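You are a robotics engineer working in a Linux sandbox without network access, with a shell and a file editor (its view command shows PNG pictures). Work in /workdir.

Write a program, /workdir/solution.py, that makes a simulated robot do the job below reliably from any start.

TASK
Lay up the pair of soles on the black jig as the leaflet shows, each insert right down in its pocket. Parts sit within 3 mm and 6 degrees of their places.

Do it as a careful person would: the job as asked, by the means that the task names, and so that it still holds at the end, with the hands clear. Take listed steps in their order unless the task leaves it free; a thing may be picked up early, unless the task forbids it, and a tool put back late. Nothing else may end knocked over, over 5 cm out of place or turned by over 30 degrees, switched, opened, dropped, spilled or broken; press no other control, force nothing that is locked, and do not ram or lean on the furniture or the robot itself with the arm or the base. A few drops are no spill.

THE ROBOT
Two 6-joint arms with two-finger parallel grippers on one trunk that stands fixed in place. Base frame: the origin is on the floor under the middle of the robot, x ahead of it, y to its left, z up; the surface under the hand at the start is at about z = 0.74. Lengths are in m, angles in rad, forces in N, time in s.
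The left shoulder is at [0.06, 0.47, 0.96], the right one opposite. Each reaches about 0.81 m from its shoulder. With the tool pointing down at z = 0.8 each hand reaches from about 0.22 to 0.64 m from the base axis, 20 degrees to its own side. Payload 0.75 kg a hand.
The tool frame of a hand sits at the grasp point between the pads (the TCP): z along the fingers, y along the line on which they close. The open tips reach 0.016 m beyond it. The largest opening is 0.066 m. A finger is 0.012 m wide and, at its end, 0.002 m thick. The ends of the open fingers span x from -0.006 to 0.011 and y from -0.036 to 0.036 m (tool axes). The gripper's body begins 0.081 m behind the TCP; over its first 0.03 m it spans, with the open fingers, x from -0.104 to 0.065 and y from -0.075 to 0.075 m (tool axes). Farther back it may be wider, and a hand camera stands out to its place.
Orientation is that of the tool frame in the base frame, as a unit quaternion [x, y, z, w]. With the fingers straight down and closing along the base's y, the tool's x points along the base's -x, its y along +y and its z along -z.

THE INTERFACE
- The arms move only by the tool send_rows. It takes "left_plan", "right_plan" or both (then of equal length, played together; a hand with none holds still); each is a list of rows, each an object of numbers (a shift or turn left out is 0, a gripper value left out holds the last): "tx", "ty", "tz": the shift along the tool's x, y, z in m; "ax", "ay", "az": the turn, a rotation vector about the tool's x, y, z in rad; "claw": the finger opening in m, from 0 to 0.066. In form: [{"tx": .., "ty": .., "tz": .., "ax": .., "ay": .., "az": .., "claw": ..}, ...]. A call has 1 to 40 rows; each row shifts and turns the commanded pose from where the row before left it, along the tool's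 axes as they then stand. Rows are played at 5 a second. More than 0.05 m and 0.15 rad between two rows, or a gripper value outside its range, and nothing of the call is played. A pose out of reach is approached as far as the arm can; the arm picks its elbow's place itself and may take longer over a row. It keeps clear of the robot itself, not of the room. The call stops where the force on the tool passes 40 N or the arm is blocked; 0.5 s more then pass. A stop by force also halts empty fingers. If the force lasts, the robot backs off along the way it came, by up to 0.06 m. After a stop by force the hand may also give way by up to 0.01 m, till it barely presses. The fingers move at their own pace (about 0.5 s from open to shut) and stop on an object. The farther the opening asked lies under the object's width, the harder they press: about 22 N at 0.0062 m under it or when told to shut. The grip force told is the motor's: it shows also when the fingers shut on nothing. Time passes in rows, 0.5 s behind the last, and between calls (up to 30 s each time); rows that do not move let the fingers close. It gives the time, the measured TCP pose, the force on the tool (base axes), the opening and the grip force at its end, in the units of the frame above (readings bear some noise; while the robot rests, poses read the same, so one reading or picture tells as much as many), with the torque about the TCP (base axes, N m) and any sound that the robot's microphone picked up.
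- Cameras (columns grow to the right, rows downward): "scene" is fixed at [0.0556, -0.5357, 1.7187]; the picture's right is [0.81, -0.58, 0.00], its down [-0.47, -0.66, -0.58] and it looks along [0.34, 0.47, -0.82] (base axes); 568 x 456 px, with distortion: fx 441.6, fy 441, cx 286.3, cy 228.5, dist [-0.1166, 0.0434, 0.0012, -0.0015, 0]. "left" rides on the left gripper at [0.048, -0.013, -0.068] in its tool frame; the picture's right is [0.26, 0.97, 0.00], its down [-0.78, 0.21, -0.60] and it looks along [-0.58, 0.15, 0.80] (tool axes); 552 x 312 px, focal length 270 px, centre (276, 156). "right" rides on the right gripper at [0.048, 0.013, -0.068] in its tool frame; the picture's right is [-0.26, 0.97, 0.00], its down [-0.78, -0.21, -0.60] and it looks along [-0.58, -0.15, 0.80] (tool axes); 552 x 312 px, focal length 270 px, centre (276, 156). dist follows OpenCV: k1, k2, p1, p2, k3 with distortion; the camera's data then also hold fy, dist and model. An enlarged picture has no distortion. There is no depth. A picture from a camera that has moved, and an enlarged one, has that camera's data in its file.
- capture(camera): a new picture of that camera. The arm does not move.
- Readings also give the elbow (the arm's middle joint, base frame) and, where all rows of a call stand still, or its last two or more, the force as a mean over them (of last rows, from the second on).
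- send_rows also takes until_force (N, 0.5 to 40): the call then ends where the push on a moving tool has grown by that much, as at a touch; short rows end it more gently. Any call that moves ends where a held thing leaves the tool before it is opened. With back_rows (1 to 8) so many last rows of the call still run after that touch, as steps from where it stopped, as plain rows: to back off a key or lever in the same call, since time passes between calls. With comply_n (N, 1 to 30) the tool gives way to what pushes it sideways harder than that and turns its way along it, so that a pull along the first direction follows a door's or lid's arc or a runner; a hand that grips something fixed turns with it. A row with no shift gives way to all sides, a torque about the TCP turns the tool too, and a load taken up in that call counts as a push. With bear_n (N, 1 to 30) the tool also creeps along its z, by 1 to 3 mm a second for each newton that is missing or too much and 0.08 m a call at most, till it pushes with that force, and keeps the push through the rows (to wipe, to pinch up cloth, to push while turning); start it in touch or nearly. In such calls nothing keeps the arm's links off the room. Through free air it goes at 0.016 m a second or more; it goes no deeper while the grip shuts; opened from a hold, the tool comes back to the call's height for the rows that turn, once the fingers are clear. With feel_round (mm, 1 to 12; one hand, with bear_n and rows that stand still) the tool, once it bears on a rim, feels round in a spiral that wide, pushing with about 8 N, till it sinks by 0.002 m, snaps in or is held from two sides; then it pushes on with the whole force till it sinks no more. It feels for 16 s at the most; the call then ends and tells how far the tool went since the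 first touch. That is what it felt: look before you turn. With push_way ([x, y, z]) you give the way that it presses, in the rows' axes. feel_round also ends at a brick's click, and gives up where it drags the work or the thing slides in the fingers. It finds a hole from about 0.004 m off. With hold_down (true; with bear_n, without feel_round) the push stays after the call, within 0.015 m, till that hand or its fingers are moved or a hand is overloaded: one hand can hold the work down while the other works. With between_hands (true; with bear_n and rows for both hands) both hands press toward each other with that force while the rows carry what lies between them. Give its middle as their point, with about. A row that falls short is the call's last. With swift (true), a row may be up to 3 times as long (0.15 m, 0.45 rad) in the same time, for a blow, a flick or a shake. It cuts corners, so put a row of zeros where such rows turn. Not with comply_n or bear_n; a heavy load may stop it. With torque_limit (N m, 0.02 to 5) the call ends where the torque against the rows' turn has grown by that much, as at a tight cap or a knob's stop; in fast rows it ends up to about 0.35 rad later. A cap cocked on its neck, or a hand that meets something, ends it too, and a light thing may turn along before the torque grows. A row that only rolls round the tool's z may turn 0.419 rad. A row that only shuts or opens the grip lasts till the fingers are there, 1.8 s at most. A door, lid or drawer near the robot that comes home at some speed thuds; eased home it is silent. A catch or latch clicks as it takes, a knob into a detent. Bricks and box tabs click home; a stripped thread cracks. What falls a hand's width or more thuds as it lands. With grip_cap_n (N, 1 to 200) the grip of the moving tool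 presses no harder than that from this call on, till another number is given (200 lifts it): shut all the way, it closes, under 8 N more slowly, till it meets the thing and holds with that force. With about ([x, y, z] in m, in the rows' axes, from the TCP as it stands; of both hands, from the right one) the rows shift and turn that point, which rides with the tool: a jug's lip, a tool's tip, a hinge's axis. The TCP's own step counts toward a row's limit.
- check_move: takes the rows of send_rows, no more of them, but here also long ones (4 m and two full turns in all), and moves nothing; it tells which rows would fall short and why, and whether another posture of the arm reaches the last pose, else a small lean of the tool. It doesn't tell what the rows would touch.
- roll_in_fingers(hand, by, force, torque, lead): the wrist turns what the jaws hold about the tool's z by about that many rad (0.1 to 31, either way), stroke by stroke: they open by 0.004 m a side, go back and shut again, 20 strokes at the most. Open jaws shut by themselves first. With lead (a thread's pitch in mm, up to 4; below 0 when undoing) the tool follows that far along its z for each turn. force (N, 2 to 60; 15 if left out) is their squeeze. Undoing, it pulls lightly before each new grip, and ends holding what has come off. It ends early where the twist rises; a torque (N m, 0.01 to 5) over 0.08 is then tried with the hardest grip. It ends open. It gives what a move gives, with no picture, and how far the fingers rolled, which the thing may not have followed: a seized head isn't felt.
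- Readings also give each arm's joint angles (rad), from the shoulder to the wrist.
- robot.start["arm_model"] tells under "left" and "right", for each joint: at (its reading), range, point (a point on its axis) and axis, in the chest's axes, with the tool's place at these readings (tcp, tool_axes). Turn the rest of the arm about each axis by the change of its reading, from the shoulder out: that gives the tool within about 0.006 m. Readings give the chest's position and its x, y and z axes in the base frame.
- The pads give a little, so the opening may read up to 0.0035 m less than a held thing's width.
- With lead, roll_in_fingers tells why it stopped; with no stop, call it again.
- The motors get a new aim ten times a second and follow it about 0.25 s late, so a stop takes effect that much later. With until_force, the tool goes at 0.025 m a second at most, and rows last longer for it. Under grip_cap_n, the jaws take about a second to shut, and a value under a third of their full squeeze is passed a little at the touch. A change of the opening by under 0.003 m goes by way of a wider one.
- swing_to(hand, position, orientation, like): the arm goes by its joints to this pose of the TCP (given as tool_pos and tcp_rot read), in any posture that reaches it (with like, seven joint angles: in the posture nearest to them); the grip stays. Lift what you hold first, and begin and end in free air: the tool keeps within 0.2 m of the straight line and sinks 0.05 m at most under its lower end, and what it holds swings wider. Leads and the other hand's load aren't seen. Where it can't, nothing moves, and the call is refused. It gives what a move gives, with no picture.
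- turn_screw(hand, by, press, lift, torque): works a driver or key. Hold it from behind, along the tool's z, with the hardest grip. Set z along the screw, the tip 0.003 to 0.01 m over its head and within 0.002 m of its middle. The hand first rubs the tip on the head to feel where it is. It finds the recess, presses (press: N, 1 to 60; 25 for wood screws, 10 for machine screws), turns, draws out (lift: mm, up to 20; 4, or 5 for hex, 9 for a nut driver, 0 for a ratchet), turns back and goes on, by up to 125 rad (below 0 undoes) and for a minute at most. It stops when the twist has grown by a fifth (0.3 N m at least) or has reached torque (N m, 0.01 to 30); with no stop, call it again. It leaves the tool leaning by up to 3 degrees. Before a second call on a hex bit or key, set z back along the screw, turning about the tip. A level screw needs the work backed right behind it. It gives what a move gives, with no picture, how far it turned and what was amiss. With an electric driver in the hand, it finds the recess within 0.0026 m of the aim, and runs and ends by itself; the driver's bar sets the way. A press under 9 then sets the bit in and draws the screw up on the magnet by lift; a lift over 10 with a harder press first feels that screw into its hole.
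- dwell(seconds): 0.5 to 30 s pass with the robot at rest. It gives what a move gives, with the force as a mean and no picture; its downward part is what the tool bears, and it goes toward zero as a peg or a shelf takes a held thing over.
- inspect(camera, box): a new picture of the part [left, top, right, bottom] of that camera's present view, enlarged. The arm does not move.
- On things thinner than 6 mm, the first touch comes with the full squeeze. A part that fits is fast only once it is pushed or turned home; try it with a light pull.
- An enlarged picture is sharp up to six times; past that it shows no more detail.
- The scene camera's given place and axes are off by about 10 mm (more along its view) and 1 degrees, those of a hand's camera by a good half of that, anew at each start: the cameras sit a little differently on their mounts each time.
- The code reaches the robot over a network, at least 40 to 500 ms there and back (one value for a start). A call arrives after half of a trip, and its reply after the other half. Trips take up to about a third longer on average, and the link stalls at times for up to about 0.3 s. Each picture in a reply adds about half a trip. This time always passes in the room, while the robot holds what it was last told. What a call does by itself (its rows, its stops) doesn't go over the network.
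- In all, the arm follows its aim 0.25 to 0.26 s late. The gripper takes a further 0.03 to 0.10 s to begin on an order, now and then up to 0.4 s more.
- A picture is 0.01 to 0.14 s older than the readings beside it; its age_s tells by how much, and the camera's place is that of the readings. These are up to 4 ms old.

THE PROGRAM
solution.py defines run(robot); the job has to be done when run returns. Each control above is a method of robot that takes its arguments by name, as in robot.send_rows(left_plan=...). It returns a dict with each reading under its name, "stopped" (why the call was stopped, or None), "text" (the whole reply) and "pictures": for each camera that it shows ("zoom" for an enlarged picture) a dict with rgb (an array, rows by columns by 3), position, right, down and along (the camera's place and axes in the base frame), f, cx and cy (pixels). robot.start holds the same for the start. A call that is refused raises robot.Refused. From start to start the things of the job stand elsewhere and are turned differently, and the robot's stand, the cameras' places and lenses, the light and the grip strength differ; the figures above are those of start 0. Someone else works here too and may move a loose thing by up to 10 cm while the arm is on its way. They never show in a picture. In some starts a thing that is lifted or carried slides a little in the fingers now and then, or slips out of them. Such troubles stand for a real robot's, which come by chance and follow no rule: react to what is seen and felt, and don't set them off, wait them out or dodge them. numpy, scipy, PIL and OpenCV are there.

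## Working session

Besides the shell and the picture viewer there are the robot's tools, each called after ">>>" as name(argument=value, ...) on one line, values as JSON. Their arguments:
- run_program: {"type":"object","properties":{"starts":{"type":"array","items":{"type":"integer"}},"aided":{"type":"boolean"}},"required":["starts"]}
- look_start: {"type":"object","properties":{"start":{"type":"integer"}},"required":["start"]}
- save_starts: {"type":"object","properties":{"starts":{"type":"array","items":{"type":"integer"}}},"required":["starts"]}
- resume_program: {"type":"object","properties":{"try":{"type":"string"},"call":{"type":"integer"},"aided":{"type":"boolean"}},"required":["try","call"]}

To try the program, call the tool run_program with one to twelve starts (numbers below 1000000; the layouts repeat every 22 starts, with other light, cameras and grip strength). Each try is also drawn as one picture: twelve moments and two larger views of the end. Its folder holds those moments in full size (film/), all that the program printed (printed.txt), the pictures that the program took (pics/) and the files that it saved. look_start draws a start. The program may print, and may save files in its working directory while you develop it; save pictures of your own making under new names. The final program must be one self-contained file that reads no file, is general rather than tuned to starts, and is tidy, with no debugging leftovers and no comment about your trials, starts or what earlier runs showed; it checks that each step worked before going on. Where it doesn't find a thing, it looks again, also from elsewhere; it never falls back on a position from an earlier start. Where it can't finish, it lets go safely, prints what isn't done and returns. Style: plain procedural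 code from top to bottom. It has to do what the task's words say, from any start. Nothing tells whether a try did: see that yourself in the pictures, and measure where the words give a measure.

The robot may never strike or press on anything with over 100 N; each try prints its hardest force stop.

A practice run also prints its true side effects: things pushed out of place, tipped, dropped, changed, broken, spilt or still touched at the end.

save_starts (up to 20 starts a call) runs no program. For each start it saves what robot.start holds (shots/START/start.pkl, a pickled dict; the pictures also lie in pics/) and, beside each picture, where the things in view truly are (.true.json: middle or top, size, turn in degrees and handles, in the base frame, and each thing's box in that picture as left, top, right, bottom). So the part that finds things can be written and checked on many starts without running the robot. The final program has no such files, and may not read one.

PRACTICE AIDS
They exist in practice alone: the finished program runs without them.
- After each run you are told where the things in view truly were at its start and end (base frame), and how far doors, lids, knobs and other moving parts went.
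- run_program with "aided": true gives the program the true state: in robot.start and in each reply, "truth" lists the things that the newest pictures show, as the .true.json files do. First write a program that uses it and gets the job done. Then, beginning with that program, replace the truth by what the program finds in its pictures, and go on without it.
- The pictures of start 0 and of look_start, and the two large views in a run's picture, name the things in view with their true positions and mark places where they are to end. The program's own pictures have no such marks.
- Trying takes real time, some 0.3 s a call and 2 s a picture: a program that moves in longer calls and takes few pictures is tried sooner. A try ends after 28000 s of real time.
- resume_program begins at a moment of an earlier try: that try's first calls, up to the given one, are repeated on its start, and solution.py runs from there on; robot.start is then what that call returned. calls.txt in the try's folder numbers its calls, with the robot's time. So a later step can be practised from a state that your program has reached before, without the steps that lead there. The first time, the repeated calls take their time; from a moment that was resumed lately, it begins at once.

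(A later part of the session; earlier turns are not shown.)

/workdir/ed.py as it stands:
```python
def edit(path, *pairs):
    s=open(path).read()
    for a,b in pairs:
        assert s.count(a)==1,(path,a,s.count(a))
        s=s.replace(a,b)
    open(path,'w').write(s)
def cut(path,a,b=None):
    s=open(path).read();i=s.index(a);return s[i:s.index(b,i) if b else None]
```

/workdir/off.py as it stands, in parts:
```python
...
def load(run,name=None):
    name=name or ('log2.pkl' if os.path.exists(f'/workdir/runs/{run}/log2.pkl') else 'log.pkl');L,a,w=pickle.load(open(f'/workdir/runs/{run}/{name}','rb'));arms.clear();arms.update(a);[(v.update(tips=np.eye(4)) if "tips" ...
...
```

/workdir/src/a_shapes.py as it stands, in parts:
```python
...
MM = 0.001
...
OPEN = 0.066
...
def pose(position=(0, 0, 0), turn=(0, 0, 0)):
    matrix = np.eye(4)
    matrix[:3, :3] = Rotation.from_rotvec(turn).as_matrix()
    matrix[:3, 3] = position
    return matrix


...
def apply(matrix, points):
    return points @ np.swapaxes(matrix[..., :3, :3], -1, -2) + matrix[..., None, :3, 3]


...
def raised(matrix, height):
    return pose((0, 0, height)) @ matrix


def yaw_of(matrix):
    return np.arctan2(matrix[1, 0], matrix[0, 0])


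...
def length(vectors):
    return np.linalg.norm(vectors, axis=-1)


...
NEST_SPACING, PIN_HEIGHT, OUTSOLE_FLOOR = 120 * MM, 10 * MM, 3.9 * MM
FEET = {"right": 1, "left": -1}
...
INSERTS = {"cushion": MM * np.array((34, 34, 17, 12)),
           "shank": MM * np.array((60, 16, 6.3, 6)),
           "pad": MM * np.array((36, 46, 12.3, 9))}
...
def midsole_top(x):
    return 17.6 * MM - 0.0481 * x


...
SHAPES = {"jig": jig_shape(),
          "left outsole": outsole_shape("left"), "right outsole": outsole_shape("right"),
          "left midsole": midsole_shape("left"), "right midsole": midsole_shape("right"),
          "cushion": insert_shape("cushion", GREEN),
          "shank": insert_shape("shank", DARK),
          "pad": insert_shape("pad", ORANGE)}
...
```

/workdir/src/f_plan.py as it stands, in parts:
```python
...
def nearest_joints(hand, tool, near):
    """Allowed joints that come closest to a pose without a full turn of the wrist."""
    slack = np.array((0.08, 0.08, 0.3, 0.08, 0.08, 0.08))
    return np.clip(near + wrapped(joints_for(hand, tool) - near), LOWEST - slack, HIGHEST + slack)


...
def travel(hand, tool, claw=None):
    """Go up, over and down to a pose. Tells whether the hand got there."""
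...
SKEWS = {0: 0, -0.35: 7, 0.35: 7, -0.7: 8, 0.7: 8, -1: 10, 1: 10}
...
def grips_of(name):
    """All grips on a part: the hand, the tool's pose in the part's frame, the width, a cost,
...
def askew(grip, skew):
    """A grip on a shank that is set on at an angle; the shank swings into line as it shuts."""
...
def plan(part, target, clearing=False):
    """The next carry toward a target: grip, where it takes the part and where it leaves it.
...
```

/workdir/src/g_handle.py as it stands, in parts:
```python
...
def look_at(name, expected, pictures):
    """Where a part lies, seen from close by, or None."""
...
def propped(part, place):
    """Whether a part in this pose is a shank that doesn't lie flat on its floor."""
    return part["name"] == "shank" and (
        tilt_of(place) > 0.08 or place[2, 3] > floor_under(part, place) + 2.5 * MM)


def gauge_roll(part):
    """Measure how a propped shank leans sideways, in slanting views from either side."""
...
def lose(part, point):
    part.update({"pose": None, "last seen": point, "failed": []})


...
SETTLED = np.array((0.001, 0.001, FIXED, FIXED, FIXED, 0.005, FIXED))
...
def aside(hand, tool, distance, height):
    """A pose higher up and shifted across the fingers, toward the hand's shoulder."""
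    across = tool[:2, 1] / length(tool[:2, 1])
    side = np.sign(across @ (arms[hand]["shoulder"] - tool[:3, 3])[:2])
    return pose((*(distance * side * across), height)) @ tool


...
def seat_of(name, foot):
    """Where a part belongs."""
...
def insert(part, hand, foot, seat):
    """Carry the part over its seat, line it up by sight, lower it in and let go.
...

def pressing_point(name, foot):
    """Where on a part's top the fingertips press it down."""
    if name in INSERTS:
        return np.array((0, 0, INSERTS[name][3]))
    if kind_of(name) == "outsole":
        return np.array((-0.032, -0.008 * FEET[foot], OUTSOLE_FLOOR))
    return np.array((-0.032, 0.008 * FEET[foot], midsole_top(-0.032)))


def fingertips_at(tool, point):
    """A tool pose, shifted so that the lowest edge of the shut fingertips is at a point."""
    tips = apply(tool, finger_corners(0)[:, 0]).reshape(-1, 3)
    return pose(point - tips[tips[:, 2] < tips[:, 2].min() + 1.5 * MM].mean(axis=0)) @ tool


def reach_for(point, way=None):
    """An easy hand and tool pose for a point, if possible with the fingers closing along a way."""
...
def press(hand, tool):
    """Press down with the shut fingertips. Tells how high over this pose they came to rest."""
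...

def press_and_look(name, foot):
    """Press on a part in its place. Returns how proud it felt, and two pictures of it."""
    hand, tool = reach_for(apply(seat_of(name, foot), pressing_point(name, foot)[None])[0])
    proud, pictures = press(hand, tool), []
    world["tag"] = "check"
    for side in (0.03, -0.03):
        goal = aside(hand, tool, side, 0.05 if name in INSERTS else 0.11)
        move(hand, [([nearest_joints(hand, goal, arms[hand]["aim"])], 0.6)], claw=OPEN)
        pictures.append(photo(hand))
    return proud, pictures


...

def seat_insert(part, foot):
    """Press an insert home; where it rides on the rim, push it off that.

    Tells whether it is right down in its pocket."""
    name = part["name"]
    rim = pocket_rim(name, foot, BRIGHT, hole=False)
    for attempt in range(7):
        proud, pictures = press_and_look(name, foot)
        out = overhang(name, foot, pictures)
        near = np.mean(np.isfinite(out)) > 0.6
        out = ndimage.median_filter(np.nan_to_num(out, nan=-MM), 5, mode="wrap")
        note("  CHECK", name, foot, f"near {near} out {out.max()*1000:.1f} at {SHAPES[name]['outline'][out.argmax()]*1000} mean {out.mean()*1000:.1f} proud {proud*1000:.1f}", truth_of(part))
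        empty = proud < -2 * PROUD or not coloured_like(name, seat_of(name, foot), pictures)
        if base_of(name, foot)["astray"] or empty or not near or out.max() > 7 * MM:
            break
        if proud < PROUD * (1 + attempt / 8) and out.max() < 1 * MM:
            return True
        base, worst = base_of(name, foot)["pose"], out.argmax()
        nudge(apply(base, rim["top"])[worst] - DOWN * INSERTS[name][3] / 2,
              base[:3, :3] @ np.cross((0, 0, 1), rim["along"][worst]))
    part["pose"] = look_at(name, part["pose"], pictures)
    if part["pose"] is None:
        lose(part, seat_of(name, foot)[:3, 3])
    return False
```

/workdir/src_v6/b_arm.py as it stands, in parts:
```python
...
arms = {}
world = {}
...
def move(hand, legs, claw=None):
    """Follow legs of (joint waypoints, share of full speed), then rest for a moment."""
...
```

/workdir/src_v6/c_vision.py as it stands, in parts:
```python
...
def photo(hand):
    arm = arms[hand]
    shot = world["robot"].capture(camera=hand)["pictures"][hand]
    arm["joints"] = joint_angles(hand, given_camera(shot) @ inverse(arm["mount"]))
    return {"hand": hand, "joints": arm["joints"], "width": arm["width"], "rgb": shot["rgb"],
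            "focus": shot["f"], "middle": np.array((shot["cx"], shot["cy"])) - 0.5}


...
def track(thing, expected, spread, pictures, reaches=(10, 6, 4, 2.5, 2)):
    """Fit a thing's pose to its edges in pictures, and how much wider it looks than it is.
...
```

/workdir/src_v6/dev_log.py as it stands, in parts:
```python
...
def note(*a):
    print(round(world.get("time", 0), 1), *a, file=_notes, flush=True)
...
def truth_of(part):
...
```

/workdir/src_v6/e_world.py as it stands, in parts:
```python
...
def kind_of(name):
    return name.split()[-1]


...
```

```bash
cd /workdir && cat src/h_run.py
```

```text
# ---------------------------------------------------------------- the job

KINDS = ("outsole", "midsole", "cushion", "shank", "pad")
ATTEMPTS = 25


def get_ready():
    """Calibrate the arms and find the parts. Tells whether the jig was found."""
    overview, close_ups, sightings = [], [], []
    for hand in HANDS:
        park(hand)
    for hand in HANDS:
        use(hand)
        for shift in (0, 0.03, -0.03):
            world["tag"] = "survey"
            pictures = survey(hand, shift)
            world["tag"] = "jig"
            jig_pictures = calibrate(hand, pictures, sightings)
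            if len(jig_pictures) > 5:
                break
        else:
            print("The jig was not found.")
            return False
        sight_fingertips(hand, pictures)
        note_table_colour(hand, pictures)
        overview, close_ups = overview + pictures, close_ups + jig_pictures
    world["board"] = {"name": "jig", "pose": world["jig"], "astray": False, "checks left": 0}
    world["parts"] = [{"name": name, "pose": None, "last seen": None, "failed": [], "ghosts": [],
                       "astray": False, "checks left": 2}
                      for name in list(SHAPES)[1:] + list(INSERTS)]
    for part in world["parts"]:
        part["pose"] = likeliest(part, overview + close_ups * (part["name"] == "shank"), WORK_AREA)
    for part in world["parts"]:
        if part["pose"] is None:
            find(part)
    map_ground(overview)
    checkpoint("ready")
    return True


def carry(part, foot):
    """Move a part one step toward its place on a foot, or with no foot out of the way.

    Tells whether it was let go in its place."""
    side = np.sign(part["pose"][1, 3] - world["jig"][1, 3])
    target = seat_of(part["name"], foot) if foot else world["jig"] @ pose((0, 0.05 * side, 0.03))
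    step = plan(part, target, clearing=not foot)
    if step is None:
        part["ghosts"].append(part["pose"])
        lose(part, part["pose"][:3, 3])
        return False
    grip, start, end, last = step
    if not take(part, grip, start):
        return False
    if last:
        return insert(part, grip["hand"], foot, end)
    lay_down(part, grip["hand"], end)
    return False


def set_aside(part):
    """See to it that a part lies neither on the jig nor on a sole. Tells whether that worked."""
    for _ in range(ATTEMPTS):
        if part["pose"] is None and not find(part):
            return False
        if not on_jig(part["pose"], 0.01) and not (
                part["name"] in INSERTS and soles_under(part, part["pose"][:3, 3])):
            return True
        carry(part, None)
    return False


def lies_at(part, seat):
    if part["pose"] is None:
        return False
    off = between(nearest_alike(part["name"], seat, part["pose"]), part["pose"])
    return length(off[:2]) < 2 * MM and abs(off[5]) < 0.05


def lay(part, foot, placed=False):
    """Bring a part into its place on one foot and seat it there. Tells whether that worked."""
    base, seat = base_of(part["name"], foot), seat_insert if part["name"] in INSERTS else seat_sole
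    for _ in range(ATTEMPTS):
        if base["astray"]:
            base.update({"astray": False, "checks left": base["checks left"] - 1})
            if not lay(base, foot, placed=True):
                return False
        elif placed:
            if seat(part, foot):
                return True
            placed = base["astray"] and part["pose"] is not None
        elif part["pose"] is not None or find(part):
            placed = carry(part, foot) or lies_at(part, seat_of(part["name"], foot))
        else:
            return False
    return False


def lay_up():
    """Clear the jig and lay the parts in the leaflet's order. Tells whether all went in."""
    if not all(set_aside(part) for part in lying_parts()[::-1]):
        return False
    for kind, (foot, side) in itertools.product(KINDS, FEET.items()):
        checkpoint(foot + " " + kind)
        free = [part for part in world["parts"] if part["name"] in (kind, f"{foot} {kind}")
                and not any(part is other for other in world["laid"].values())]
        part = min(free, key=lambda each: 1 if each["pose"] is None else side * each["pose"][1, 3])
        if not lay(part, foot):
            return False
        world["laid"][kind, foot] = part
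    return True


def look_over():
    """Look at the finished soles once more, and seat again any insert that has left its pocket."""
    for foot in FEET:
        world["tag"] = "over"
        pictures = views_of(world["laid"]["midsole", foot]["pose"][:3, 3], foot, 0.2, 0.03)
        for kind in INSERTS:
            seat = seat_of(kind, foot)
            seen = look_at(kind, seat, pictures) if pictures else seat
            note("  over", kind, foot, seen is not None and between(seat, seen) * 1000)
            if seen is None or gap(seen, seat) > 3 * MM:
                part = world["laid"].pop((kind, foot))
                if lay(part, foot, placed=True):
                    world["laid"][kind, foot] = part


def withdraw():
    """Set down whatever is still held, and take both hands clear of the work."""
    for hand in HANDS:
        if arms[hand]["load"]:
            height = held_pose(hand)[2, 3] - relief(None)[cells(held_pose(hand)[:3, 3])]
            glide(hand, DOWN * height)
            let_go(hand)
        park(hand)


def run(robot):
    world.clear()
    world.update(robot=robot, laid={})
    set_up_arms(robot.start)
    try:
        if get_ready() and lay_up():
            look_over()
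    except robot.Refused as refusal:
        print(f"A call was refused: {refusal}")
    finally:
        withdraw()
    for kind, foot in itertools.product(KINDS, FEET):
        if (kind, foot) not in world["laid"]:
            print(f"Not done: the {foot} {kind} is not in its place.")
```

```bash
cd /workdir && cat src/c_vision.py src/d_calib.py
```

```text
# ---------------------------------------------------------------- seeing

# Cross sections of a finger: tool z, least and greatest x, inner and outer y from the pad.
FINGER = MM * np.array([(15.5, -1.5, 9, 0, 2), (-42, -15.5, 25, 3.5, 17),
                        (-50, -17, 31.5, 8, 24), (-66, -20, 31.5, 8, 26)])
# How far a thing may be from where it is expected: shifts and turns in its own axes, and how
# much wider it may look.
FIXED = 1e-5
LYING = np.array((0.02, 0.02, 0.001, 0.005, 0.005, 0.3, FIXED))
ANYHOW = np.array((0.03, 0.03, 0.03, 0.15, 0.15, 0.3, FIXED))


def finger_corners(width):
    """Corners by finger and cross section, in the tool frame."""
    return np.array([[[(x, side * (width / 2 + y), z) for x in (x0, x1) for y in (y0, y1)]
                      for z, x0, x1, y0, y1 in FINGER] for side in (-1, 1)])


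def photo(hand):
    arm = arms[hand]
    shot = world["robot"].capture(camera=hand)["pictures"][hand]
    arm["joints"] = joint_angles(hand, given_camera(shot) @ inverse(arm["mount"]))
    return {"hand": hand, "joints": arm["joints"], "width": arm["width"], "rgb": shot["rgb"],
            "focus": shot["f"], "middle": np.array((shot["cx"], shot["cy"])) - 0.5}


def camera_of(picture):
    errors = arms[picture["hand"]]["errors"]
    if picture.get("errors") is not errors:
        picture["errors"] = errors
        picture["camera"] = camera_pose(picture["hand"], picture["joints"], errors)
    return picture["camera"]


def project(picture, points):
    """Pixels of points that are given in the camera's frame."""
    depth = np.maximum(points[..., 2:], 1e-3)
    return points[..., :2] / depth * picture["focus"] + picture["middle"]


def sample(image, pixels):
    pixels = np.clip(pixels, -9, 9999).astype(np.float32)
    return cv2.remap(image.astype(np.float32), pixels, None, cv2.INTER_LINEAR)


def clear_view(picture):
    """Mask of what neither the fingers nor what they hold hide."""
    hidden = np.zeros(picture["rgb"].shape[:2], np.uint8)
    to_camera = inverse(camera_of(picture))
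    tool = to_camera @ tool_pose(picture["hand"], picture["joints"])
    for finger in () if picture["width"] is None else apply(tool, finger_corners(picture["width"])):
        for first, second in zip(finger, finger[1:]):
            corners = np.vstack([first, second])
            points = np.linspace(corners[:, None], corners[None], 12).reshape(-1, 3)
            points = points[points[:, 2] > 4 * MM]
            if len(points):
                cv2.fillConvexPoly(hidden, cv2.convexHull(np.int32(project(picture, points))), 1)
    for thing, place in picture.get("covers", ()):
        for share in (0, 0.5, 1):
            points = np.c_[thing["outline"], share * thing["height"]]
            pixels = project(picture, apply(to_camera @ place, points))
            cv2.fillPoly(hidden, [np.int32(pixels)], 1)
    hidden[[0, -1]] = hidden[:, [0, -1]] = 1
    return 1 - cv2.dilate(hidden, cv2.getStructuringElement(cv2.MORPH_ELLIPSE, (9, 9)))


def match_edges(thing, in_camera, picture, mask, reach):
    """Look for each edge point within some pixels across the edge.

    Returns the points, their pixels as found, the ways across, and which of them are in
    view and which were found."""
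    top, bottom = (project(picture, apply(in_camera, thing[key])) for key in ("top", "bottom"))
    ahead = thing["top"] + 1e-4 * thing["along"]
    across = (project(picture, apply(in_camera, ahead)) - top)[:, ::-1] * (-1, 1)
    across /= length(across)[:, None] + 1e-12
    wall = np.sum((bottom - top) * across, axis=1, keepdims=True) > 0
    points, pixels = np.where(wall, thing["bottom"], thing["top"]), np.where(wall, bottom, top)

    offsets = np.arange(-reach - 4, reach + 4.1, 0.5)
    strip = pixels[:, None] + offsets[:, None] * across[:, None]
    profile = np.einsum("ijk,ik->ij", sample(picture["rgb"], strip), thing["colour"])
    step = -2 * ndimage.gaussian_filter1d(profile, 1.5, order=1)
    crest = -8 * ndimage.gaussian_filter1d(profile, 2.5, order=2)
    free = sample(mask, strip)[:, 7:-7] > 0.5
    strength, offsets = np.where(thing["line"][:, None], crest, step)[:, 7:-7], offsets[7:-7]
    before, here, after = strength[:, :-2], strength[:, 1:-1], strength[:, 2:]
    peaks = (here >= before) & (here > after) & free[:, 1:-1] & (here > 2.5)
    liking = peaks * here * (1 - 0.6 * (offsets[1:-1] / reach) ** 2)
    best = np.arange(len(points)), liking.argmax(axis=1)
    bend = np.minimum(before[best] - 2 * here[best] + after[best], -1e-6)
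    shift = offsets[1:-1][best[1]] + 0.25 * np.clip((before[best] - after[best]) / bend, -1, 1)
    in_view = free[:, len(offsets) // 2] & (apply(in_camera, points)[:, 2] > 0.02)
    return points, pixels + shift[:, None] * across, across, in_view, in_view & peaks[best]


def track(thing, expected, spread, pictures, reaches=(10, 6, 4, 2.5, 2)):
    """Fit a thing's pose to its edges in pictures, and how much wider it looks than it is.

    Returns the pose, the share of its edges in view that fit, how much of the thing was
    in view (1 for all of it in one picture), and the matches of the last picture."""
    place, wider, blur = expected, 0, thing["blur"]
    views = [(each, inverse(camera_of(each)), clear_view(each)) for each in pictures]
    for reach in np.maximum(reaches, np.round(3.3 * blur) / 2):
        found = [match_edges(thing, to_camera @ place, picture, mask, reach)
                 for picture, to_camera, mask in views]
        for _ in range(3):
            rates = [np.diag(1 / spread)]
            misses, fitting = [np.r_[between(expected, place), wider] / spread], 0
            for (picture, to_camera, _), (points, pixels, across, _, good) in zip(views, found):
                points, pixels, across = points[good], pixels[good], across[good]
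                seen = apply(to_camera @ place, points)
                scale = picture["focus"] / seen[:, 2]
                miss = np.sum((project(picture, seen) - pixels) * across, axis=1) + wider * scale
                way = np.c_[across, -np.sum(across * seen[:, :2], axis=1) / seen[:, 2]]
                way = way * scale[:, None] @ (to_camera @ place)[:3, :3]
                weight = 1 / np.hypot(1, 4 * miss / reach) / blur
                rates.append(np.c_[way, np.cross(points, way), scale] * weight[:, None])
                misses.append(miss * weight)
                close = np.abs(miss) < blur
                fitting += close.sum()
            step = -np.linalg.lstsq(np.vstack(rates), np.concatenate(misses), rcond=None)[0]
            place, wider = place @ pose(step[:3], step[3:6]), wider + step[6]
    in_view = sum(each[3].sum() for each in found)
    return {"pose": place, "fit": fitting / max(in_view, 1), "seen": in_view / len(thing["top"]),
            "matches": (points[close], pixels[close], across[close])}


def top_view(picture, box, height, cell):
    """The picture laid on a level plane (rows along x), and where it shows that plane."""
    x, y = np.meshgrid(np.arange(box[0], box[1], cell), np.arange(box[2], box[3], cell),
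                       indexing="ij")
    points = apply(inverse(camera_of(picture)), np.dstack([x, y, np.full_like(x, height)]))
    pixels = project(picture, points)
    steep = length(points) < 1.9 * (camera_of(picture)[2, 3] - height)
    return sample(picture["rgb"], pixels), steep & (sample(clear_view(picture), pixels) > 0.9)


def candidates(thing, pictures, box, base, cell, count):
    """The likeliest level poses of a thing in a box (x from, x to, y from, y to)."""
    colours, which = np.unique(np.c_[thing["colour"], thing["line"]], axis=0, return_inverse=True)
    which, angles = which.ravel(), np.arange(16) * np.pi / 8
    margin = int(length(thing["top"][:, :2]).max() / cell) + 2
    wide = np.add(box, margin * cell * np.array((-1, 1, -1, 1)))
    votes, voters = 0, 0
    for picture in pictures:
        image, valid = top_view(picture, wide, base + thing["top"][:, 2].mean(), cell / 2)
        image, valid = cv2.pyrDown(image), cv2.erode(np.uint8(valid), np.ones((5, 5)))[::2, ::2]
        layers = []
        for *colour, line in colours:
            value = image @ np.float32(colour)
            down, right = np.gradient(value)
            crest = cv2.morphologyEx(value, cv2.MORPH_TOPHAT, np.ones((3, 3)))
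            for angle in angles:
                step = -down * np.cos(angle) - right * np.sin(angle)
                sharp = np.maximum(step, 0) ** 3 / (down ** 2 + right ** 2 + 1e-3)
                vote = cv2.dilate(np.float32(crest if line else sharp), np.ones((2, 2)))
                layers.append(vote / (vote + 6) * valid)
        votes, voters = votes + np.array(layers), voters + np.float32(valid)
    votes = np.where(voters > 0, votes / np.maximum(voters, 1), np.float32(0.2))

    rows, columns = np.subtract(voters.shape, 2 * margin)
    best, best_yaw = np.zeros((rows, columns), np.float32), np.zeros((rows, columns))
    picked = np.arange(0, len(which), max(1, len(which) // 48))
    for yaw in np.arange(0, 2 * np.pi / thing["turns"], max(2 / margin, 0.07)):
        points = np.int32(np.round(apply(spin(2, yaw), thing["top"][picked]) / cell)) + margin
        out = apply(spin(2, yaw - np.pi / 2), thing["along"][picked])
        layer = 16 * which[picked] + np.int32(
            np.round(np.arctan2(out[:, 1], out[:, 0]) * 8 / np.pi)) % 16
        score = sum(votes[k, i:i + rows, j:j + columns] for k, (i, j, _) in zip(layer, points))
        best, best_yaw = np.maximum(best, score), np.where(score > best, yaw, best_yaw)
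    peaks = np.argwhere(best == ndimage.maximum_filter(best, 7))
    peaks = peaks[np.argsort(-best[tuple(peaks.T)])[:count]]
    return [(best[i, j] / len(picked),
             pose((box[0] + i * cell, box[2] + j * cell, base), (0, 0, best_yaw[i, j])))
            for i, j in peaks]


# ---------------------------------------------------------------- calibrating on the jig

BENCH = (0.18, 0.8, -0.7, 0.64)
# Places on one half of the bench to look at, with the heading and the lean of the fingers.
SURVEY = ((0.5, 0.45, 1.75, 0.45), (0.33, 0.36, 0.15, 0.4), (0.48, 0.35, 0.15, 0.4),
          (0.63, 0.35, 0.15, 0.5), (0.64, 0.15, -0.1, 0.6), (0.48, 0.13, 0, 0.4),
          (0.34, 0.06, 0, 0.4))


def fit_calibration(sightings):
    """Fit both arms' errors and the jig's pose to the jig's edges as they were seen."""
    def unpack(values):
        jig = pose((*values[60:62], TABLE), (0, 0, values[62]))
        return dict(zip(HANDS, values[:60].reshape(2, 30))), jig

    def misses(values):
        errors, jig = unpack(values)
        result = [values[:60] / np.tile(ERROR_SPREAD, 2)]
        for hand in HANDS:
            mine = [each for each in sightings if each[0]["hand"] == hand]
            joints = np.reshape([picture["joints"] for picture, _ in mine], (-1, 6))
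            views = inverse(camera_pose(hand, joints, errors[hand])) @ jig
            for view, (picture, (points, pixels, across)) in zip(views, mine):
                miss = np.sum((project(picture, apply(view, points)) - pixels) * across, axis=1)
                result.append(miss * np.sqrt(40 / len(miss)) / 0.5)
        return np.concatenate(result)

    start = np.r_[arms["left"]["errors"], arms["right"]["errors"],
                  world["jig"][:2, 3], yaw_of(world["jig"])]
    fit = optimize.least_squares(misses, start, method="lm", x_scale=0.01, ftol=1e-4)
    errors, world["jig"] = unpack(fit.x)
    for hand in HANDS:
        arms[hand]["errors"] = errors[hand]
    note("rms", len(sightings), 0.5 * np.sqrt(np.sum(fit.fun[60:] ** 2) / (40 * len(sightings)))) if len(sightings) in (12, 24) else 0


def sight_jig(picture, search):
    """The jig's edges in one picture, or None."""
    jig = SHAPES["jig"]
    guesses = [world["jig"]] if "jig" in world else []
    if search:
        guesses += [guess for _, guess in candidates(jig, [picture], BENCH, TABLE, 0.004, 2)]
    fits = [track(jig, guess @ spin(2, turn * np.pi), ANYHOW, [picture], (20, 14, 10, 6, 4, 2))
            for guess in guesses for turn in range(1 + search)]
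    best = max(fits, key=lambda fit: fit["fit"] * (fit["seen"] > 0.3))
    return best if best["fit"] > 0.7 and best["seen"] > 0.3 else None


def sight_fingertips(hand, pictures):
    """Measure where the open fingertips lie before the camera."""
    ground = np.percentile([picture["rgb"] for picture in pictures], 75, axis=0)
    picture = dict(pictures[0], rgb=60 * np.log(ground + 60), width=None)
    expected = tool_pose(hand, picture["joints"])
    fit = track(fingertips_shape(), expected, np.repeat((0.003, 0.003, FIXED), (3, 3, 1)),
                [picture], (14, 10, 6, 4, 2))
    note("fingertips", hand, fit["fit"], between(expected, fit["pose"]) * 1000)
    if fit["fit"] > 0.7:
        arms[hand]["tips"] = arms[hand]["tips"] @ inverse(expected) @ fit["pose"]


def viewpoint(hand, target, distance, turn):
    """The tool poses from which the upper half of the picture shows a target."""
    sight = distance * np.array([(0, -0.2, 0.98)])
    tool = np.array(turn)
    tool[..., :3, 3] = target - apply(turn @ arms[hand]["mount"], sight)[..., 0, :]
    return tool


def jig_viewpoints(hand, count):
    """Postures that look at the jig and differ from one another as much as possible."""
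    turns = np.array([pointing(heading, lean, ahead) for heading in np.arange(12) * np.pi / 6
                      for lean in (0.1, 0.35, 0.6) for ahead in (0, 1)])
    targets = apply(world["jig"], 0.03 * np.array([(-1, -1, 0), (-1, 1, 0), (1, -1, 0), (1, 1, 0)]))
    tools = np.concatenate([viewpoint(hand, target, distance, turns)
                            for target in targets for distance in (0.17, 0.27)])
    joints = joints_for(hand, tools)
    downward = (tools @ arms[hand]["mount"])[:, 2, 2] < -0.72
    joints = joints[allowed(joints, 0.12) & downward & (tools[:, 2, 3] > TABLE + 0.085)]
    chosen = [arms[hand]["joints"]]
    for _ in range(count):
        apart = length((joints[:, None] - chosen) * (4, 3, 2, 2, 2, 0.7)).min(axis=1)
        chosen.append(joints[apart.argmax()])
    return sorted(chosen[1:], key=lambda each: each[5] * np.sign(-chosen[0][5]))


def park(hand):
    spot = arms[hand]["shoulder"] * (1, 0.8, 1) + (0.28, 0, 0.03)
    return travel(hand, pose(spot) @ pointing(0, 0.2, 1), claw=OPEN)


def survey(hand, shift=0.0):
    """Pictures of this hand's half of the bench from above."""
    side, pictures = np.sign(arms[hand]["shoulder"][1]), []
    for x, y, heading, lean in SURVEY:
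        target = (x + shift, side * (y - shift) - 0.03, TABLE)
        if travel(hand, viewpoint(hand, target, 0.33, pointing(side * heading, lean, 1)), OPEN):
            pictures.append(photo(hand))
    return pictures


def calibrate(hand, overview, sightings):
    """Look at the jig from many postures and fit the arm's errors. Returns the pictures."""
    close_ups = []
    for picture in overview[:-3:-1] + overview[2:3]:
        fit = sight_jig(picture, not any(each["hand"] == hand for each, _ in sightings))
        if fit:
            world.setdefault("jig", flat(fit["pose"], TABLE))
            sightings.append((picture, fit["matches"]))
            fit_calibration(sightings)
    if "jig" not in world:
        return close_ups
    for joints in jig_viewpoints(hand, 9):
        travel(hand, tool_pose(hand, joints))
        picture = photo(hand)
        fit = sight_jig(picture, False) or sight_jig(picture, True)
        if fit:
            close_ups.append(picture)
            sightings.append((picture, fit["matches"]))
            fit_calibration(sightings)
    note("calibrated", hand, len(close_ups))
    return close_ups
```

```bash
cd /workdir && cat src/e_world.py src/dev_log.py src/x5.py src/x9.py src/x10.py; cat t45.py; cat off.py; nproc
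```

```text
# ---------------------------------------------------------------- where the parts are

CELL = 2 * MM
JIG_TOP = TABLE + JIG_SIZE[2]
# The robot's platform ends at FRONT and is so high; tall things stand behind BACK.
FRONT, PLATFORM, BACK = 0.2, 0.835, 0.68
WORK_AREA = (0.23, 0.74, -0.58, 0.52)
# An insert's colour against the table's, in logarithms: its least and greatest brightness, blue
# over red and green over grey, and by how much each may stray beyond that.
TINTS = {"cushion": ((-1.3, 0.25, 0.25), (0.5, 0.6, 0.65), (0.2, 0.1, 0.1)),
         "shank": ((-1.4, 0.24, -0.045), (-0.1, 0.34, -0.015), (0.12, 0.022, 0.022)),
         "pad": ((-1.1, -1.75, 0.03), (0, -0.85, 0.14), (0.2, 0.2, 0.1))}


def kind_of(name):
    return name.split()[-1]


def looks_of(name):
    return [SHAPES[name]] + [SHANK_ON_DARK] * (name == "shank")


def tilt_of(matrix):
    return np.arccos(np.clip(matrix[..., 2, 2], -1, 1))


def leeway(name, shift, height, tilt, turn):
    """How far a part's pose may be from the expected one. Only so much of it can be seen."""
    if name not in INSERTS:
        return np.array((shift, shift, height, tilt / 2, tilt, turn, FIXED))
    return np.array((shift, shift, height, FIXED, tilt if name == "shank" else FIXED,
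                     FIXED if name == "cushion" else turn, 0.5 * MM))


def locate(name, expected, spread, pictures, reaches=(20, 14, 10, 6, 4, 2.5, 2)):
    """The best fit of a part near an expected pose."""
    fits = [track(thing, expected, spread, pictures, reaches) for thing in looks_of(name)]
    return max(fits, key=lambda fit: fit["fit"])


def note_table_colour(hand, pictures):
    pixels = np.vstack([image[valid] for image, valid in
                        (top_view(picture, BENCH, TABLE, 2 * CELL) for picture in pictures)])
    brightness = pixels.mean(axis=1)
    light = brightness > 0.7 * np.percentile(brightness, 80)
    arms[hand]["table"] = np.median(pixels[light], axis=0)


def shades(pictures, box, height):
    """The pictures merged on a level plane, as logarithms of colour over the table's colour."""
    layers = []
    for picture in pictures:
        image, valid = top_view(picture, box, height, CELL)
        shade = np.log((image + 1) / arms[picture["hand"]]["table"])
        layers.append(np.where(valid[..., None], np.float32(shade), np.float32(9)))
    layers = np.sort(layers, axis=0)
    count = np.sum(layers < 9, axis=0, keepdims=True)
    middle = [np.take_along_axis(layers, np.maximum(count - k, 0) // 2, axis=0)[0] for k in (0, 1)]
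    return np.mean(middle, axis=0), count[0, ..., 0] > 0


def bell(*deviations):
    return np.exp(-0.5 * np.sum(np.hstack(deviations) ** 2))


def likeness(name, picture, colour):
    """How well a colour in a picture suits an insert, from 0 to 1."""
    shade = np.log((colour + 1) / arms[picture["hand"]]["table"])
    tint = np.array((shade.mean(), shade[2] - shade[0], shade[1] - shade.mean()))
    least, greatest, spread = TINTS[name]
    return bell((tint - np.clip(tint, least, greatest)) / spread)


def coloured_like(name, place, pictures):
    """Whether a part's colour shows at a place. Only a shank's edges don't tell that."""
    points = np.c_[SHAPES[name]["outline"] * 0.6, SHAPES[name]["height"]]
    for picture in pictures if name == "shank" else ():
        pixels = project(picture, apply(inverse(camera_of(picture)) @ place, points))[None]
        colours = sample(picture["rgb"], pixels)[sample(clear_view(picture), pixels) > 0.5]
        if len(colours) and likeness(name, picture, np.median(colours, axis=0)) > 0.25:
            return True
    return name != "shank"


def patches(picture):
    """The outline and the colour of each small, evenly coloured patch of a picture."""
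    if "patches" not in picture:
        picture["patches"], mask = [], clear_view(picture)
        smooth = cv2.GaussianBlur(np.log(np.float32(picture["rgb"]) + 20), (0, 0), 0.8)
        slope = np.sqrt(np.square(np.gradient(smooth, axis=(0, 1))).mean(axis=3).sum(axis=0))
        for level in (0.008, 0.012, 0.018, 0.027, 0.04, 0.06):
            _, labels, stats, _ = cv2.connectedComponentsWithStats(
                np.uint8(slope < level) & mask, connectivity=4)
            for label in np.flatnonzero((stats[:, 4] > 100) & (stats[:, 4] < 30000)):
                x, y, wide, high, _ = stats[label]
                window = np.s_[y:y + high, x:x + wide]
                inside = labels[window] == label
                rims, _ = cv2.findContours(
                    np.uint8(inside), cv2.RETR_EXTERNAL, cv2.CHAIN_APPROX_NONE)
                picture["patches"].append((max(rims, key=len)[:, 0] + (x, y),
                                           np.median(picture["rgb"][window][inside], axis=0)))
    return picture["patches"]


def insert_candidates(name, picture, base):
    """(Score, pose) of the patches that have an insert's colour and, at this height, its size."""
    long, wide, radius, height = INSERTS[name]
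    fullness = 1 - (4 - np.pi) * radius ** 2 / (long * wide)
    camera, found = camera_of(picture), []
    for rim, colour in patches(picture):
        score = likeness(name, picture, colour)
        rays = np.c_[rim - picture["middle"], np.full(len(rim), picture["focus"])]
        rays = rays @ camera[:3, :3].T / picture["focus"]
        if score < 0.05 or rays[:, 2].max() > -0.3:
            continue
        points = camera[:2, 3] + rays[:, :2] / rays[:, 2:] * (base + height - camera[2, 3])
        points = np.float32(points / MM)
        middle, sides, angle = cv2.minAreaRect(points)
        angle += 90 * ((sides[0] < sides[1]) != (long < wide))
        short = np.sort((long, wide)) / MM - np.sort(sides)
        filled = cv2.contourArea(points) / (np.prod(sides) + 1) / fullness
        score *= bell((short - 4) / (4, 5), max(0.95 - filled, 0) / 0.12)
        if score > 0.05:
            found.append((score, pose((*np.multiply(middle, MM), base), (0, 0, np.radians(angle)))))
    return sorted(found, key=lambda each: -each[0])


def gap(first, second):
    """How far two places are apart, seen from above."""
    return length(first[:2, 3] - second[:2, 3])


def shows(picture, place):
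    pixel = project(picture, apply(inverse(camera_of(picture)), place[None, None, :3, 3]))
    return sample(clear_view(picture), pixel).item() > 0.5


def search_insert(name, pictures, box, base):
    """(Score, pose) of the places in a box where the pictures agree on an insert at this height."""
    sightings, found = [insert_candidates(name, picture, base) for picture in pictures], []
    spread = leeway(name, 0.005, 0.002, 0.2, 0.2)
    for _, guess in sorted(itertools.chain(*sightings), key=lambda each: -each[0]):
        inside = np.all((guess[:2, 3] > box[::2]) & (guess[:2, 3] < box[1::2]))
        if not inside or len(found) > 7 or any(gap(guess, place) < 0.008 for _, place in found):
            continue
        votes = []
        for picture, seen in zip(pictures, sightings):
            near = [each for each in seen if gap(guess, each[1]) < 0.008]
            if near:
                fit = locate(name, near[0][1], spread, [picture], (6, 4, 3, 2))
                votes.append(np.sqrt(near[0][0]) * fit["fit"])
            elif shows(picture, guess):
                votes.append(0)
        found.append((np.sqrt((max(votes) + 2 * sum(votes)) / (2 * len(votes) + 1.5)), guess))
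    return found


def search_sole(name, pictures, box, base):
    """(Score, pose) of whatever looks like such a sole lying at this height in a box."""
    found = []
    for score, guess in candidates(SHAPES[name], pictures, box, base, 2 * CELL, 3):
        fits = [locate(name, guess, LYING, [picture], (6, 4, 3, 2)) for picture in pictures]
        shares = [fit["fit"] * min(1, fit["seen"] / 0.5) for fit in fits]
        found.append((score * max(shares), fits[np.argmax(shares)]["pose"]))
    return found


def jig_box():
    x, y = world["jig"][:2, 3]
    return x - 0.17, x + 0.17, y - 0.16, y + 0.16


def on_jig(place, margin=0):
    return np.all(np.abs(between(world["jig"], place)[:2]) < JIG_SIZE[:2] / 2 + margin)


def cells(points):
    index = np.int32((points[..., :2] - BENCH[::2]) / CELL)
    return tuple(np.moveaxis(np.clip(index, 0, np.subtract(world["ground"].shape, 1)), -1, 0))


def lying_parts():
    return [part for part in world["parts"] if part["pose"] is not None]


def map_ground(pictures):
    """Note the heights of bench and jig, and of clutter: all that isn't bare table or a part."""
    shade, seen = shades(pictures, BENCH, TABLE)
    world["ground"] = ground = np.full(seen.shape, TABLE)
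    parts = np.zeros(seen.shape, bool)
    for part in lying_parts():
        parts[cells(apply(part["pose"], SHAPES[part["name"]]["surface"]))] = True
    bare = seen & (np.ptp(shade, axis=2) < 0.13) & (shade.mean(axis=2) > -0.35)
    bare = ndimage.binary_opening(bare, np.ones((5, 5))) | ndimage.binary_dilation(parts, None, 6)
    bare = ndimage.binary_closing(bare, np.ones((5, 5)))
    x = BENCH[0] + CELL * np.indices(seen.shape)[0]
    world["clutter"] = TABLE + ~bare * np.where(seen & (x > BACK), 0.2, 0.011)
    world["clutter"][cells(apply(world["jig"], SHAPES["jig"]["surface"]))] = TABLE
    ground[x < FRONT] = PLATFORM
    ground[cells(apply(world["jig"], SHAPES["jig"]["surface"]))] = JIG_TOP
    pin = rounded_outline(0, 0, 0, margin=5 * MM)
    for side in FEET.values():
        for middle in (RIGHT_PINS - (0, NEST_SPACING / 2)) * (1, side):
            points = np.c_[middle + np.vstack([pin, pin / 2, pin / 9]), np.zeros(3 * len(pin))]
            ground[cells(apply(world["jig"], points))] = JIG_TOP + PIN_HEIGHT


def relief(without):
    """The heights of the bench with all the parts but one."""
    heights = world["ground"].copy()
    for part in lying_parts():
        if part is not without:
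            points = apply(part["pose"], SHAPES[part["name"]]["surface"])
            np.maximum.at(heights, cells(points), points[:, 2])
    return heights


def covers_point(part, point, margin=0):
    """Whether a point lies over or under a part."""
    local = apply(inverse(part["pose"]), np.array([point]))[0, :2] / MM
    outline = np.float32(SHAPES[part["name"]]["outline"] / MM)
    return cv2.pointPolygonTest(outline, tuple(local), True) > -margin / MM


def soles_under(part, point):
    return [other for other in lying_parts() if other is not part
            and other["name"] not in INSERTS and covers_point(other, point)]


def floor_under(part, place):
    """The height of what a part in this place lies on."""
    tops = [other["pose"][2, 3] + np.median(SHAPES[other["name"]]["surface"][:, 2])
            for other in soles_under(part, place[:3, 3])]
    return max(tops + [JIG_TOP if on_jig(place) else TABLE])


def likeliest(part, pictures, box, least=0.3):
    """The best place for a part that these pictures show, other parts and false finds apart."""
    name, ranked = part["name"], [(least, None)]
    twins = [other for other in lying_parts()
             if other is not part and kind_of(other["name"]) == kind_of(name)]
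    for level in (TABLE, JIG_TOP, JIG_TOP + 0.02):
        if name in INSERTS:
            found = search_insert(name, pictures, box, level)
        else:
            found = search_sole(name, pictures, box if level == TABLE else jig_box(), level)
        for score, place in found:
            if not any(covers_point(twin, place[:3, 3], 0.01) for twin in twins):
                doubts = sum(gap(place, ghost) < 0.012 for ghost in part["ghosts"])
                afloat = abs(level - floor_under(part, place))
                ranked.append((score * 0.6 ** (doubts + afloat / 0.015), place))
    note("likeliest", name, sorted([round(float(r[0]), 2) for r in ranked])[::-1][:4], [r[1] is not None and r[1][:3, 3] for r in sorted(ranked, key=lambda r: -r[0])[:1]])
    return max(ranked, key=lambda each: each[0])[1]


import pickle as _pickle, time as _time
np.set_printoptions(precision=4, suppress=True, linewidth=200)
LOG = []
TRUTH = {}
_notes = open("notes.txt", "w")
def note(*a):
    print(round(world.get("time", 0), 1), *a, file=_notes, flush=True)
class Spy:
    def __init__(self, robot):
        self.robot, self.start, self.Refused, self.n = robot, robot.start, robot.Refused, 0
    def __getattr__(self, name):
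        def call(**kw):
            r = getattr(self.robot, name)(**kw)
            self.n += 1
            if "time_s" in r: world["time"] = r["time_s"]; world["reply"] = r
            if "truth" in r: world["truth"] = r["truth"]
            if r.get("stopped") or "short" in r["text"]: note("CALL", self.n, name, r["stopped"], r["text"][:200].replace("\n", " "))
            return r
        return call
_photo = photo
def photo(hand):
    p = _photo(hand)
    p.update(n=world["robot"].n, tag=world.get("tag"), truth=world.get("truth"), load=arms[hand]["load"] and dict(arms[hand]["load"]), parts=[dict(q) for q in world.get("parts", [])])
    LOG.append(p)
    return p
def dump(name="log.pkl"):
    _pickle.dump((LOG, arms, {k: v for k, v in world.items() if k != "robot"}), open(name, "wb"))


def checkpoint(label):
    note("CHECKPOINT", world["robot"].n, label)
    _pickle.dump((arms, {k: v for k, v in world.items() if k != "robot"}), open(f"state{world['robot'].n}.pkl", "wb"))
def truth_of(part):
    names = {"cushion": "heel cushion", "shank": "arch shank", "pad": "forefoot pad"}
    name = names.get(part["name"]) or part["name"].replace(" ", "-foot ")
    T = [t for t in world.get("truth") or [] if t["name"] == name]
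    if not T: return None
    t = min(T, key=lambda t: length(np.subtract(t["centre"][:2], part["pose"][:2, 3])))
    return {k: t.get(k) for k in ("centre", "yaw", "tilt", "foot_top_z")}




_run = run
def run(robot):
    try:
        _run(Spy(robot))
    finally:
        dump()


SPOIL = {}
_set_up, _insert, _seat_of = set_up_arms, insert, seat_of
def set_up_arms(start):
    _set_up(start)
    rng = np.random.default_rng(int(abs(start["left_tool_pos"][0]) * 1e5))
    for kind in INSERTS:
        for foot in FEET:
            a, r = rng.uniform(0, 6.28), rng.uniform(2.5, 4.5)
            SPOIL[kind, foot] = (r * np.cos(a), r * np.sin(a), rng.choice((0, 0, 0.1, -0.1)))
def insert(part, hand, foot, seat):
    global seat_of
    d = SPOIL.pop((part["name"], foot), None)
    if d is not None:
        note("  SPOILED", d)
        seat_of = lambda n, f: pose(np.r_[d[:2], 0] * MM) @ _seat_of(n, f) @ spin(2, d[2])
    try:
        return _insert(part, hand, foot, seat)
    finally:
        seat_of = _seat_of


def run(robot):
    spy = Spy(robot)
    a, w = _pickle.load(open('/workdir/runs/024_start22/state321.pkl', 'rb'))
    arms.update(a); world.update(w); world["robot"] = spy
    for hand in HANDS:
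        tool = pose(robot.start[hand + "_tool_pos"], Rotation.from_quat(robot.start[hand + "_tcp_rot"]).as_rotvec())
        arms[hand]["joints"] = arms[hand]["aim"] = joint_angles(hand, tool)
        arms[hand]["width"] = robot.start[hand + "_width"]
    def show(label):
        r = spy.capture(camera="scene"); photo("right")
        note(label, tool_pose("right")[:3, 3], arms["right"]["width"], [(t['name'][:14], t['centre'], t.get('yaw'), t.get('tilt')) for t in r["truth"] if t['name'].startswith('right-foot')])
    show("start")
    name, foot = "right midsole", "right"
    hand, tool = reach_for(apply(seat_of(name, foot), pressing_point(name, foot)[None])[0])
    note(hand, tool)
    travel(hand, on_slope(hand, tool, 0.055), claw=0); show("travelled")
    poise(hand, tool); show("poised")
    for height in (0.014, 0.007):
        glide(hand, way_to(hand, on_slope(hand, tool, height))); show("glide")
    dump()
from off import *
import time
L=load('024_start7','state68.pkl') if 0 else None
a,w=pickle.load(open('runs/024_start7/state68.pkl','rb'));arms.update(a);world.update(w)
part=[p for p in world['parts'] if p['name']=='shank'][0]
heights=np.maximum(relief(part),world['clutter']);wider=ndimage.maximum_filter(heights,3)
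grips=[g for g in grips_of('shank') if g['hold'][2]==0]
def twisted(g,t):
    m=pose((*g['hold'][1],0));s=m@spin(2,t)@inverse(m)
    return dict(g,tool=s@g['tool'],width=g['width']/np.cos(t)+0.012*abs(np.tan(t)))
xs=np.arange(0.50,0.66,0.02);ys=np.arange(-0.15,0.07,0.02);yaws=np.arange(12)*np.pi/12
P=np.array([[[pose((x,y,JIG_TOP),(0,0,w)) for w in yaws] for y in ys] for x in xs])
S=alike('shank',P)
pts=SHAPES['shank']['surface'][::7]
valid=(world['ground'][cells(apply(P,pts))]<JIG_TOP+0.001).all(-1)
for tw in ([0],[0,-.35,.35,-.7,.7],[0,-.35,.35,-.7,.7,-1,1]):
    c=np.full(P.shape[:3],np.inf)
    for g in grips:
        for t in tw:
            if abs(g['hold'][1][0])+8e-3*abs(np.tan(t))+5e-3/np.cos(t)>0.025: continue
            c=np.minimum(c,grip_costs(twisted(g,t),S,wider).min(-1))
    print(tw,'inf',(np.isinf(c)&valid).sum(),'>6',((c>6)&valid).sum(),'of',valid.sum())
    print(np.c_[np.round(xs*1000).astype(int),((c>8)&valid).sum(-1)])
import pickle,glob,sys,os
import numpy as np
np.set_printoptions(precision=4, suppress=True, linewidth=200)
for _f in sorted(glob.glob('/workdir/src/[a-h]_*.py')):
    if 'dev' not in _f: exec(compile(open(_f).read(),_f,'exec'))
from mont import mont
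def note(*a): print(*a)
def wr(n,im): cv2.imwrite('/workdir/tmp/'+n+'.png',np.clip(im,0,255).astype(np.uint8)[...,::-1] if im.ndim==3 else im)
def load(run,name=None):
    name=name or ('log2.pkl' if os.path.exists(f'/workdir/runs/{run}/log2.pkl') else 'log.pkl');L,a,w=pickle.load(open(f'/workdir/runs/{run}/{name}','rb'));arms.clear();arms.update(a);[(v.update(tips=np.eye(4)) if "tips" not in v else 0) for v in arms.values()];world.clear();world.update(w);return L
def draw(p,things=(),s=1,text=None):
    im=cv2.resize(p['rgb'],None,fx=s,fy=s,interpolation=cv2.INTER_CUBIC)
    for (th,T),col in zip(things,itertools.cycle([(255,0,0),(255,0,255),(255,255,0),(0,255,255)])):
        ic=inverse(camera_of(p))@T;pts,_,_,v,g=match_edges(th,ic,p,clear_view(p),2)
        for u in (project(p,apply(ic,pts))[v]+.5)*s-.5: cv2.circle(im,tuple(np.round(u*16).astype(int)),14,col,-1,cv2.LINE_AA,4)
    cv2.putText(im,text or f"{p.get('n')} {p.get('tag')}",(3,18),0,.6,(255,0,0),2)
    return im
2
```

```bash
cd /workdir && cat > tmp/e1.py <<'EOF'
import sys; sys.path.insert(0,'/workdir')
from ed import *
edit('src/h_run.py',
 ('''    side = np.sign(part["pose"][1, 3] - world["jig"][1, 3])
''','''    if propped(part, part["pose"]):
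        gauge_roll(part)
    side = np.sign(part["pose"][1, 3] - world["jig"][1, 3])
'''))
g='src/g_handle.py'
edit(g,
 (cut(g,'def press_and_look','def seat_insert'),
'''def look_down(hand, tool, height):
    """Two pictures from so high over a pose of the tool, from either side of it."""
    pictures = []
    world["tag"] = "check"
    for side in (0.03, -0.03):
        travel(hand, aside(hand, tool, side, height), OPEN)
        pictures.append(photo(hand))
    return pictures


def seat_sole(part, foot):
    """Press a sole home, unless it has missed its place. Tells whether it lies flat there."""
    name, seat = part["name"], seat_of(part["name"], foot)
    rim = np.c_[SHAPES[name]["outline"], SHAPES[name]["height"]]
    hand, tool = reach_for(pressing_point(name, foot))
    for pressed in (False, True):
        if pressed:
            press(hand, tool)
        pictures = look_down(hand, tool, 0.11)
        part["pose"] = look_at(name, seat, pictures)
        if part["pose"] is None:
            lose(part, seat[:3, 3])
            return False
        off = apply(part["pose"], rim) - apply(seat, rim)
        note("  CHECK", name, pressed, f"side {length(off[:, :2]).max()*1000:.1f} up {off[:, 2].max()*1000:.1f} mean {off[:, 2].mean()*1000:.1f}", truth_of(part))
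        if length(off[:, :2]).max() > 6 * MM or off[:, 2].max() > (4 if pressed else 14) * MM:
            return False
    part["pose"] = track(SHAPES[name], seat, 2 * SETTLED, pictures, (8, 5, 3, 2))["pose"]
    return True


'''),
 (cut(g,'def pressing_point','def fingertips_at'),
'''def pressing_point(name, foot):
    """Where the fingertips press on a part that lies in its place."""
    if name in INSERTS:
        point = 0, 0, INSERTS[name][3]
    elif kind_of(name) == "outsole":
        point = -0.032, -0.008 * FEET[foot], OUTSOLE_FLOOR
    else:
        point = -0.032, 0.008 * FEET[foot], midsole_top(-0.032)
    return apply(seat_of(name, foot), np.array([point]))[0]


'''),
 ('''        proud, pictures = press_and_look(name, foot)
''','''        hand, tool = reach_for(pressing_point(name, foot))
        proud = press(hand, tool)
        pictures = look_down(hand, tool, 0.05)
'''))
EOF
python tmp/e1.py && python final.py && grep -hE "CHECK (left|right) (out|mid)" runs/02[2-4]_*/notes.txt | cut -c1-110 | awk '{ if ($6>6 || $8>4) print }' | head -40
```

```text
1810 lines
590.3   CHECK left outsole side 3.4 up 8.6 mean 3.5 proud 4.6 {'centre': [0.528, 0.009, 0.765], 'yaw': 0.0, 't
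552.4   CHECK right midsole side 1.1 up 9.5 mean 4.3 proud 3.0 {'centre': [0.483, -0.111, 0.772], 'yaw': 0.0, 
474.4   CHECK left outsole side 2.9 up 8.2 mean 4.6 proud 3.2 {'centre': [0.533, 0.009, 0.766], 'yaw': 0.0, 't
554.1   CHECK left outsole side 2.4 up 7.2 mean 4.2 proud 2.7 {'centre': [0.533, 0.009, 0.765], 'yaw': 0.0, 't
349.0   CHECK right outsole side 2.4 up 7.3 mean 4.1 proud 2.4 {'centre': [0.483, -0.109, 0.765], 'yaw': 0.0, 
406.3   CHECK right outsole side 1.8 up 4.8 mean 2.8 proud 1.3 {'centre': [0.482, -0.11, 0.764], 'yaw': 0.0, '
455.3   CHECK right outsole side 2.0 up 5.0 mean 2.9 proud 1.6 {'centre': [0.483, -0.11, 0.764], 'yaw': 0.0, '
554.9   CHECK left outsole side 2.9 up 8.4 mean 4.9 proud 3.2 {'centre': [0.482, 0.008, 0.766], 'yaw': 0.0, 't
460.1   CHECK left outsole side 1.0 up 5.4 mean 1.5 proud 3.1 {'centre': [0.532, 0.009, 0.765], 'yaw': 0.0, 't
521.6   CHECK left outsole side 9.9 up 8.3 mean 3.3 proud 4.1 {'centre': [0.54, 0.005, 0.767], 'yaw': 0.0, 'ti
366.4   CHECK right outsole side 1.5 up 5.2 mean 3.0 proud 1.9 {'centre': [0.482, -0.11, 0.764], 'yaw': 0.0, '
448.8   CHECK right midsole side 1.7 up 10.2 mean 4.8 proud 3.5 {'centre': [0.533, -0.11, 0.772], 'yaw': 0.0, 
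585.2   CHECK left midsole side 1.1 up 9.3 mean 4.5 proud 3.9 {'centre': [0.532, 0.012, 0.772], 'yaw': 0.0, 't
```

```bash
cd /workdir && cat > tmp/e2.py <<'EOF'
import sys; sys.path.insert(0,'/workdir')
from ed import *
g='src/g_handle.py'
edit(g,
 ('''        travel(hand, aside(hand, tool, side, height), OPEN)
''','''        goal = nearest_joints(hand, aside(hand, tool, side, height), arms[hand]["aim"])
        move(hand, [([goal], 0.6)], claw=OPEN)
'''),
 ('''    for pressed in (False, True):
''','''    travel(hand, raised(tool, 0.07), OPEN)
    for pressed in (False, True):
'''))
EOF
python tmp/e2.py && python final.py && ./mk.sh x5.py && cat > t47.py <<'EOF'
from off import *
import time
a,w=pickle.load(open('runs/024_start7/state68.pkl','rb'));arms.update(a);world.update(w)
for p in world['parts']: print(p['name'], None if p['pose'] is None else (p['pose'][:3,3], round(yaw_of(p['pose']),2)))
gs=grips_of('shank')
for x in (0,0.007,0.015,0.02):
    g=[g for g in gs if abs(g['hold'][1][0]-x)<1e-6][0]
    print(x,[ (s, bool(askew(g,s)) and round(askew(g,s)['opening']*1000)) for s in SKEWS if s>0])
for part in [p for p in world['parts'] if p['name']=='shank']:
    t=time.time()
    side=np.sign(part["pose"][1, 3] - world["jig"][1, 3])
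    r=plan(part, world["jig"] @ pose((0, 0.05 * side, 0.03)), clearing=True)
    print(time.time()-t)
EOF
python t47.py
```

```text
1812 lines
1899 ../solution.py
left outsole (array([0.5218, 0.158 , 0.7397]), np.float64(-0.14))
right outsole (array([0.5389, 0.2883, 0.74  ]), np.float64(-3.0))
left midsole (array([ 0.5395, -0.2372,  0.7398]), np.float64(-3.12))
right midsole (array([ 0.5467, -0.4552,  0.74  ]), np.float64(-2.99))
cushion (array([0.3615, 0.2321, 0.74  ]), np.float64(0.98))
shank (array([0.6225, 0.0224, 0.752 ]), np.float64(1.66))
pad (array([ 0.3609, -0.4227,  0.74  ]), np.float64(1.66))
cushion (array([0.3507, 0.091 , 0.74  ]), np.float64(0.23))
shank (array([ 0.4211, -0.3264,  0.74  ]), np.float64(0.64))
pad (array([ 0.3755, -0.224 ,  0.74  ]), np.float64(1.32))
0 [(0.35, 31), (0.7, 41), (1, 58)]
0.007 [(0.35, 31), (0.7, 41), (1, False)]
0.015 [(0.35, 31), (0.7, False), (1, False)]
0.02 [(0.35, False), (0.7, False), (1, False)]
plan shank left cost 16.8 take 9.1 hold -7 0.70 lean 0.70 False [0.33 0.16 0.74] 1.57
2.4266669750213623
plan shank right cost 4.7 take 0.0 hold 0 0.00 lean 0.42 False [ 0.43 -0.3   0.74] 3.14
2.734255075454712
```

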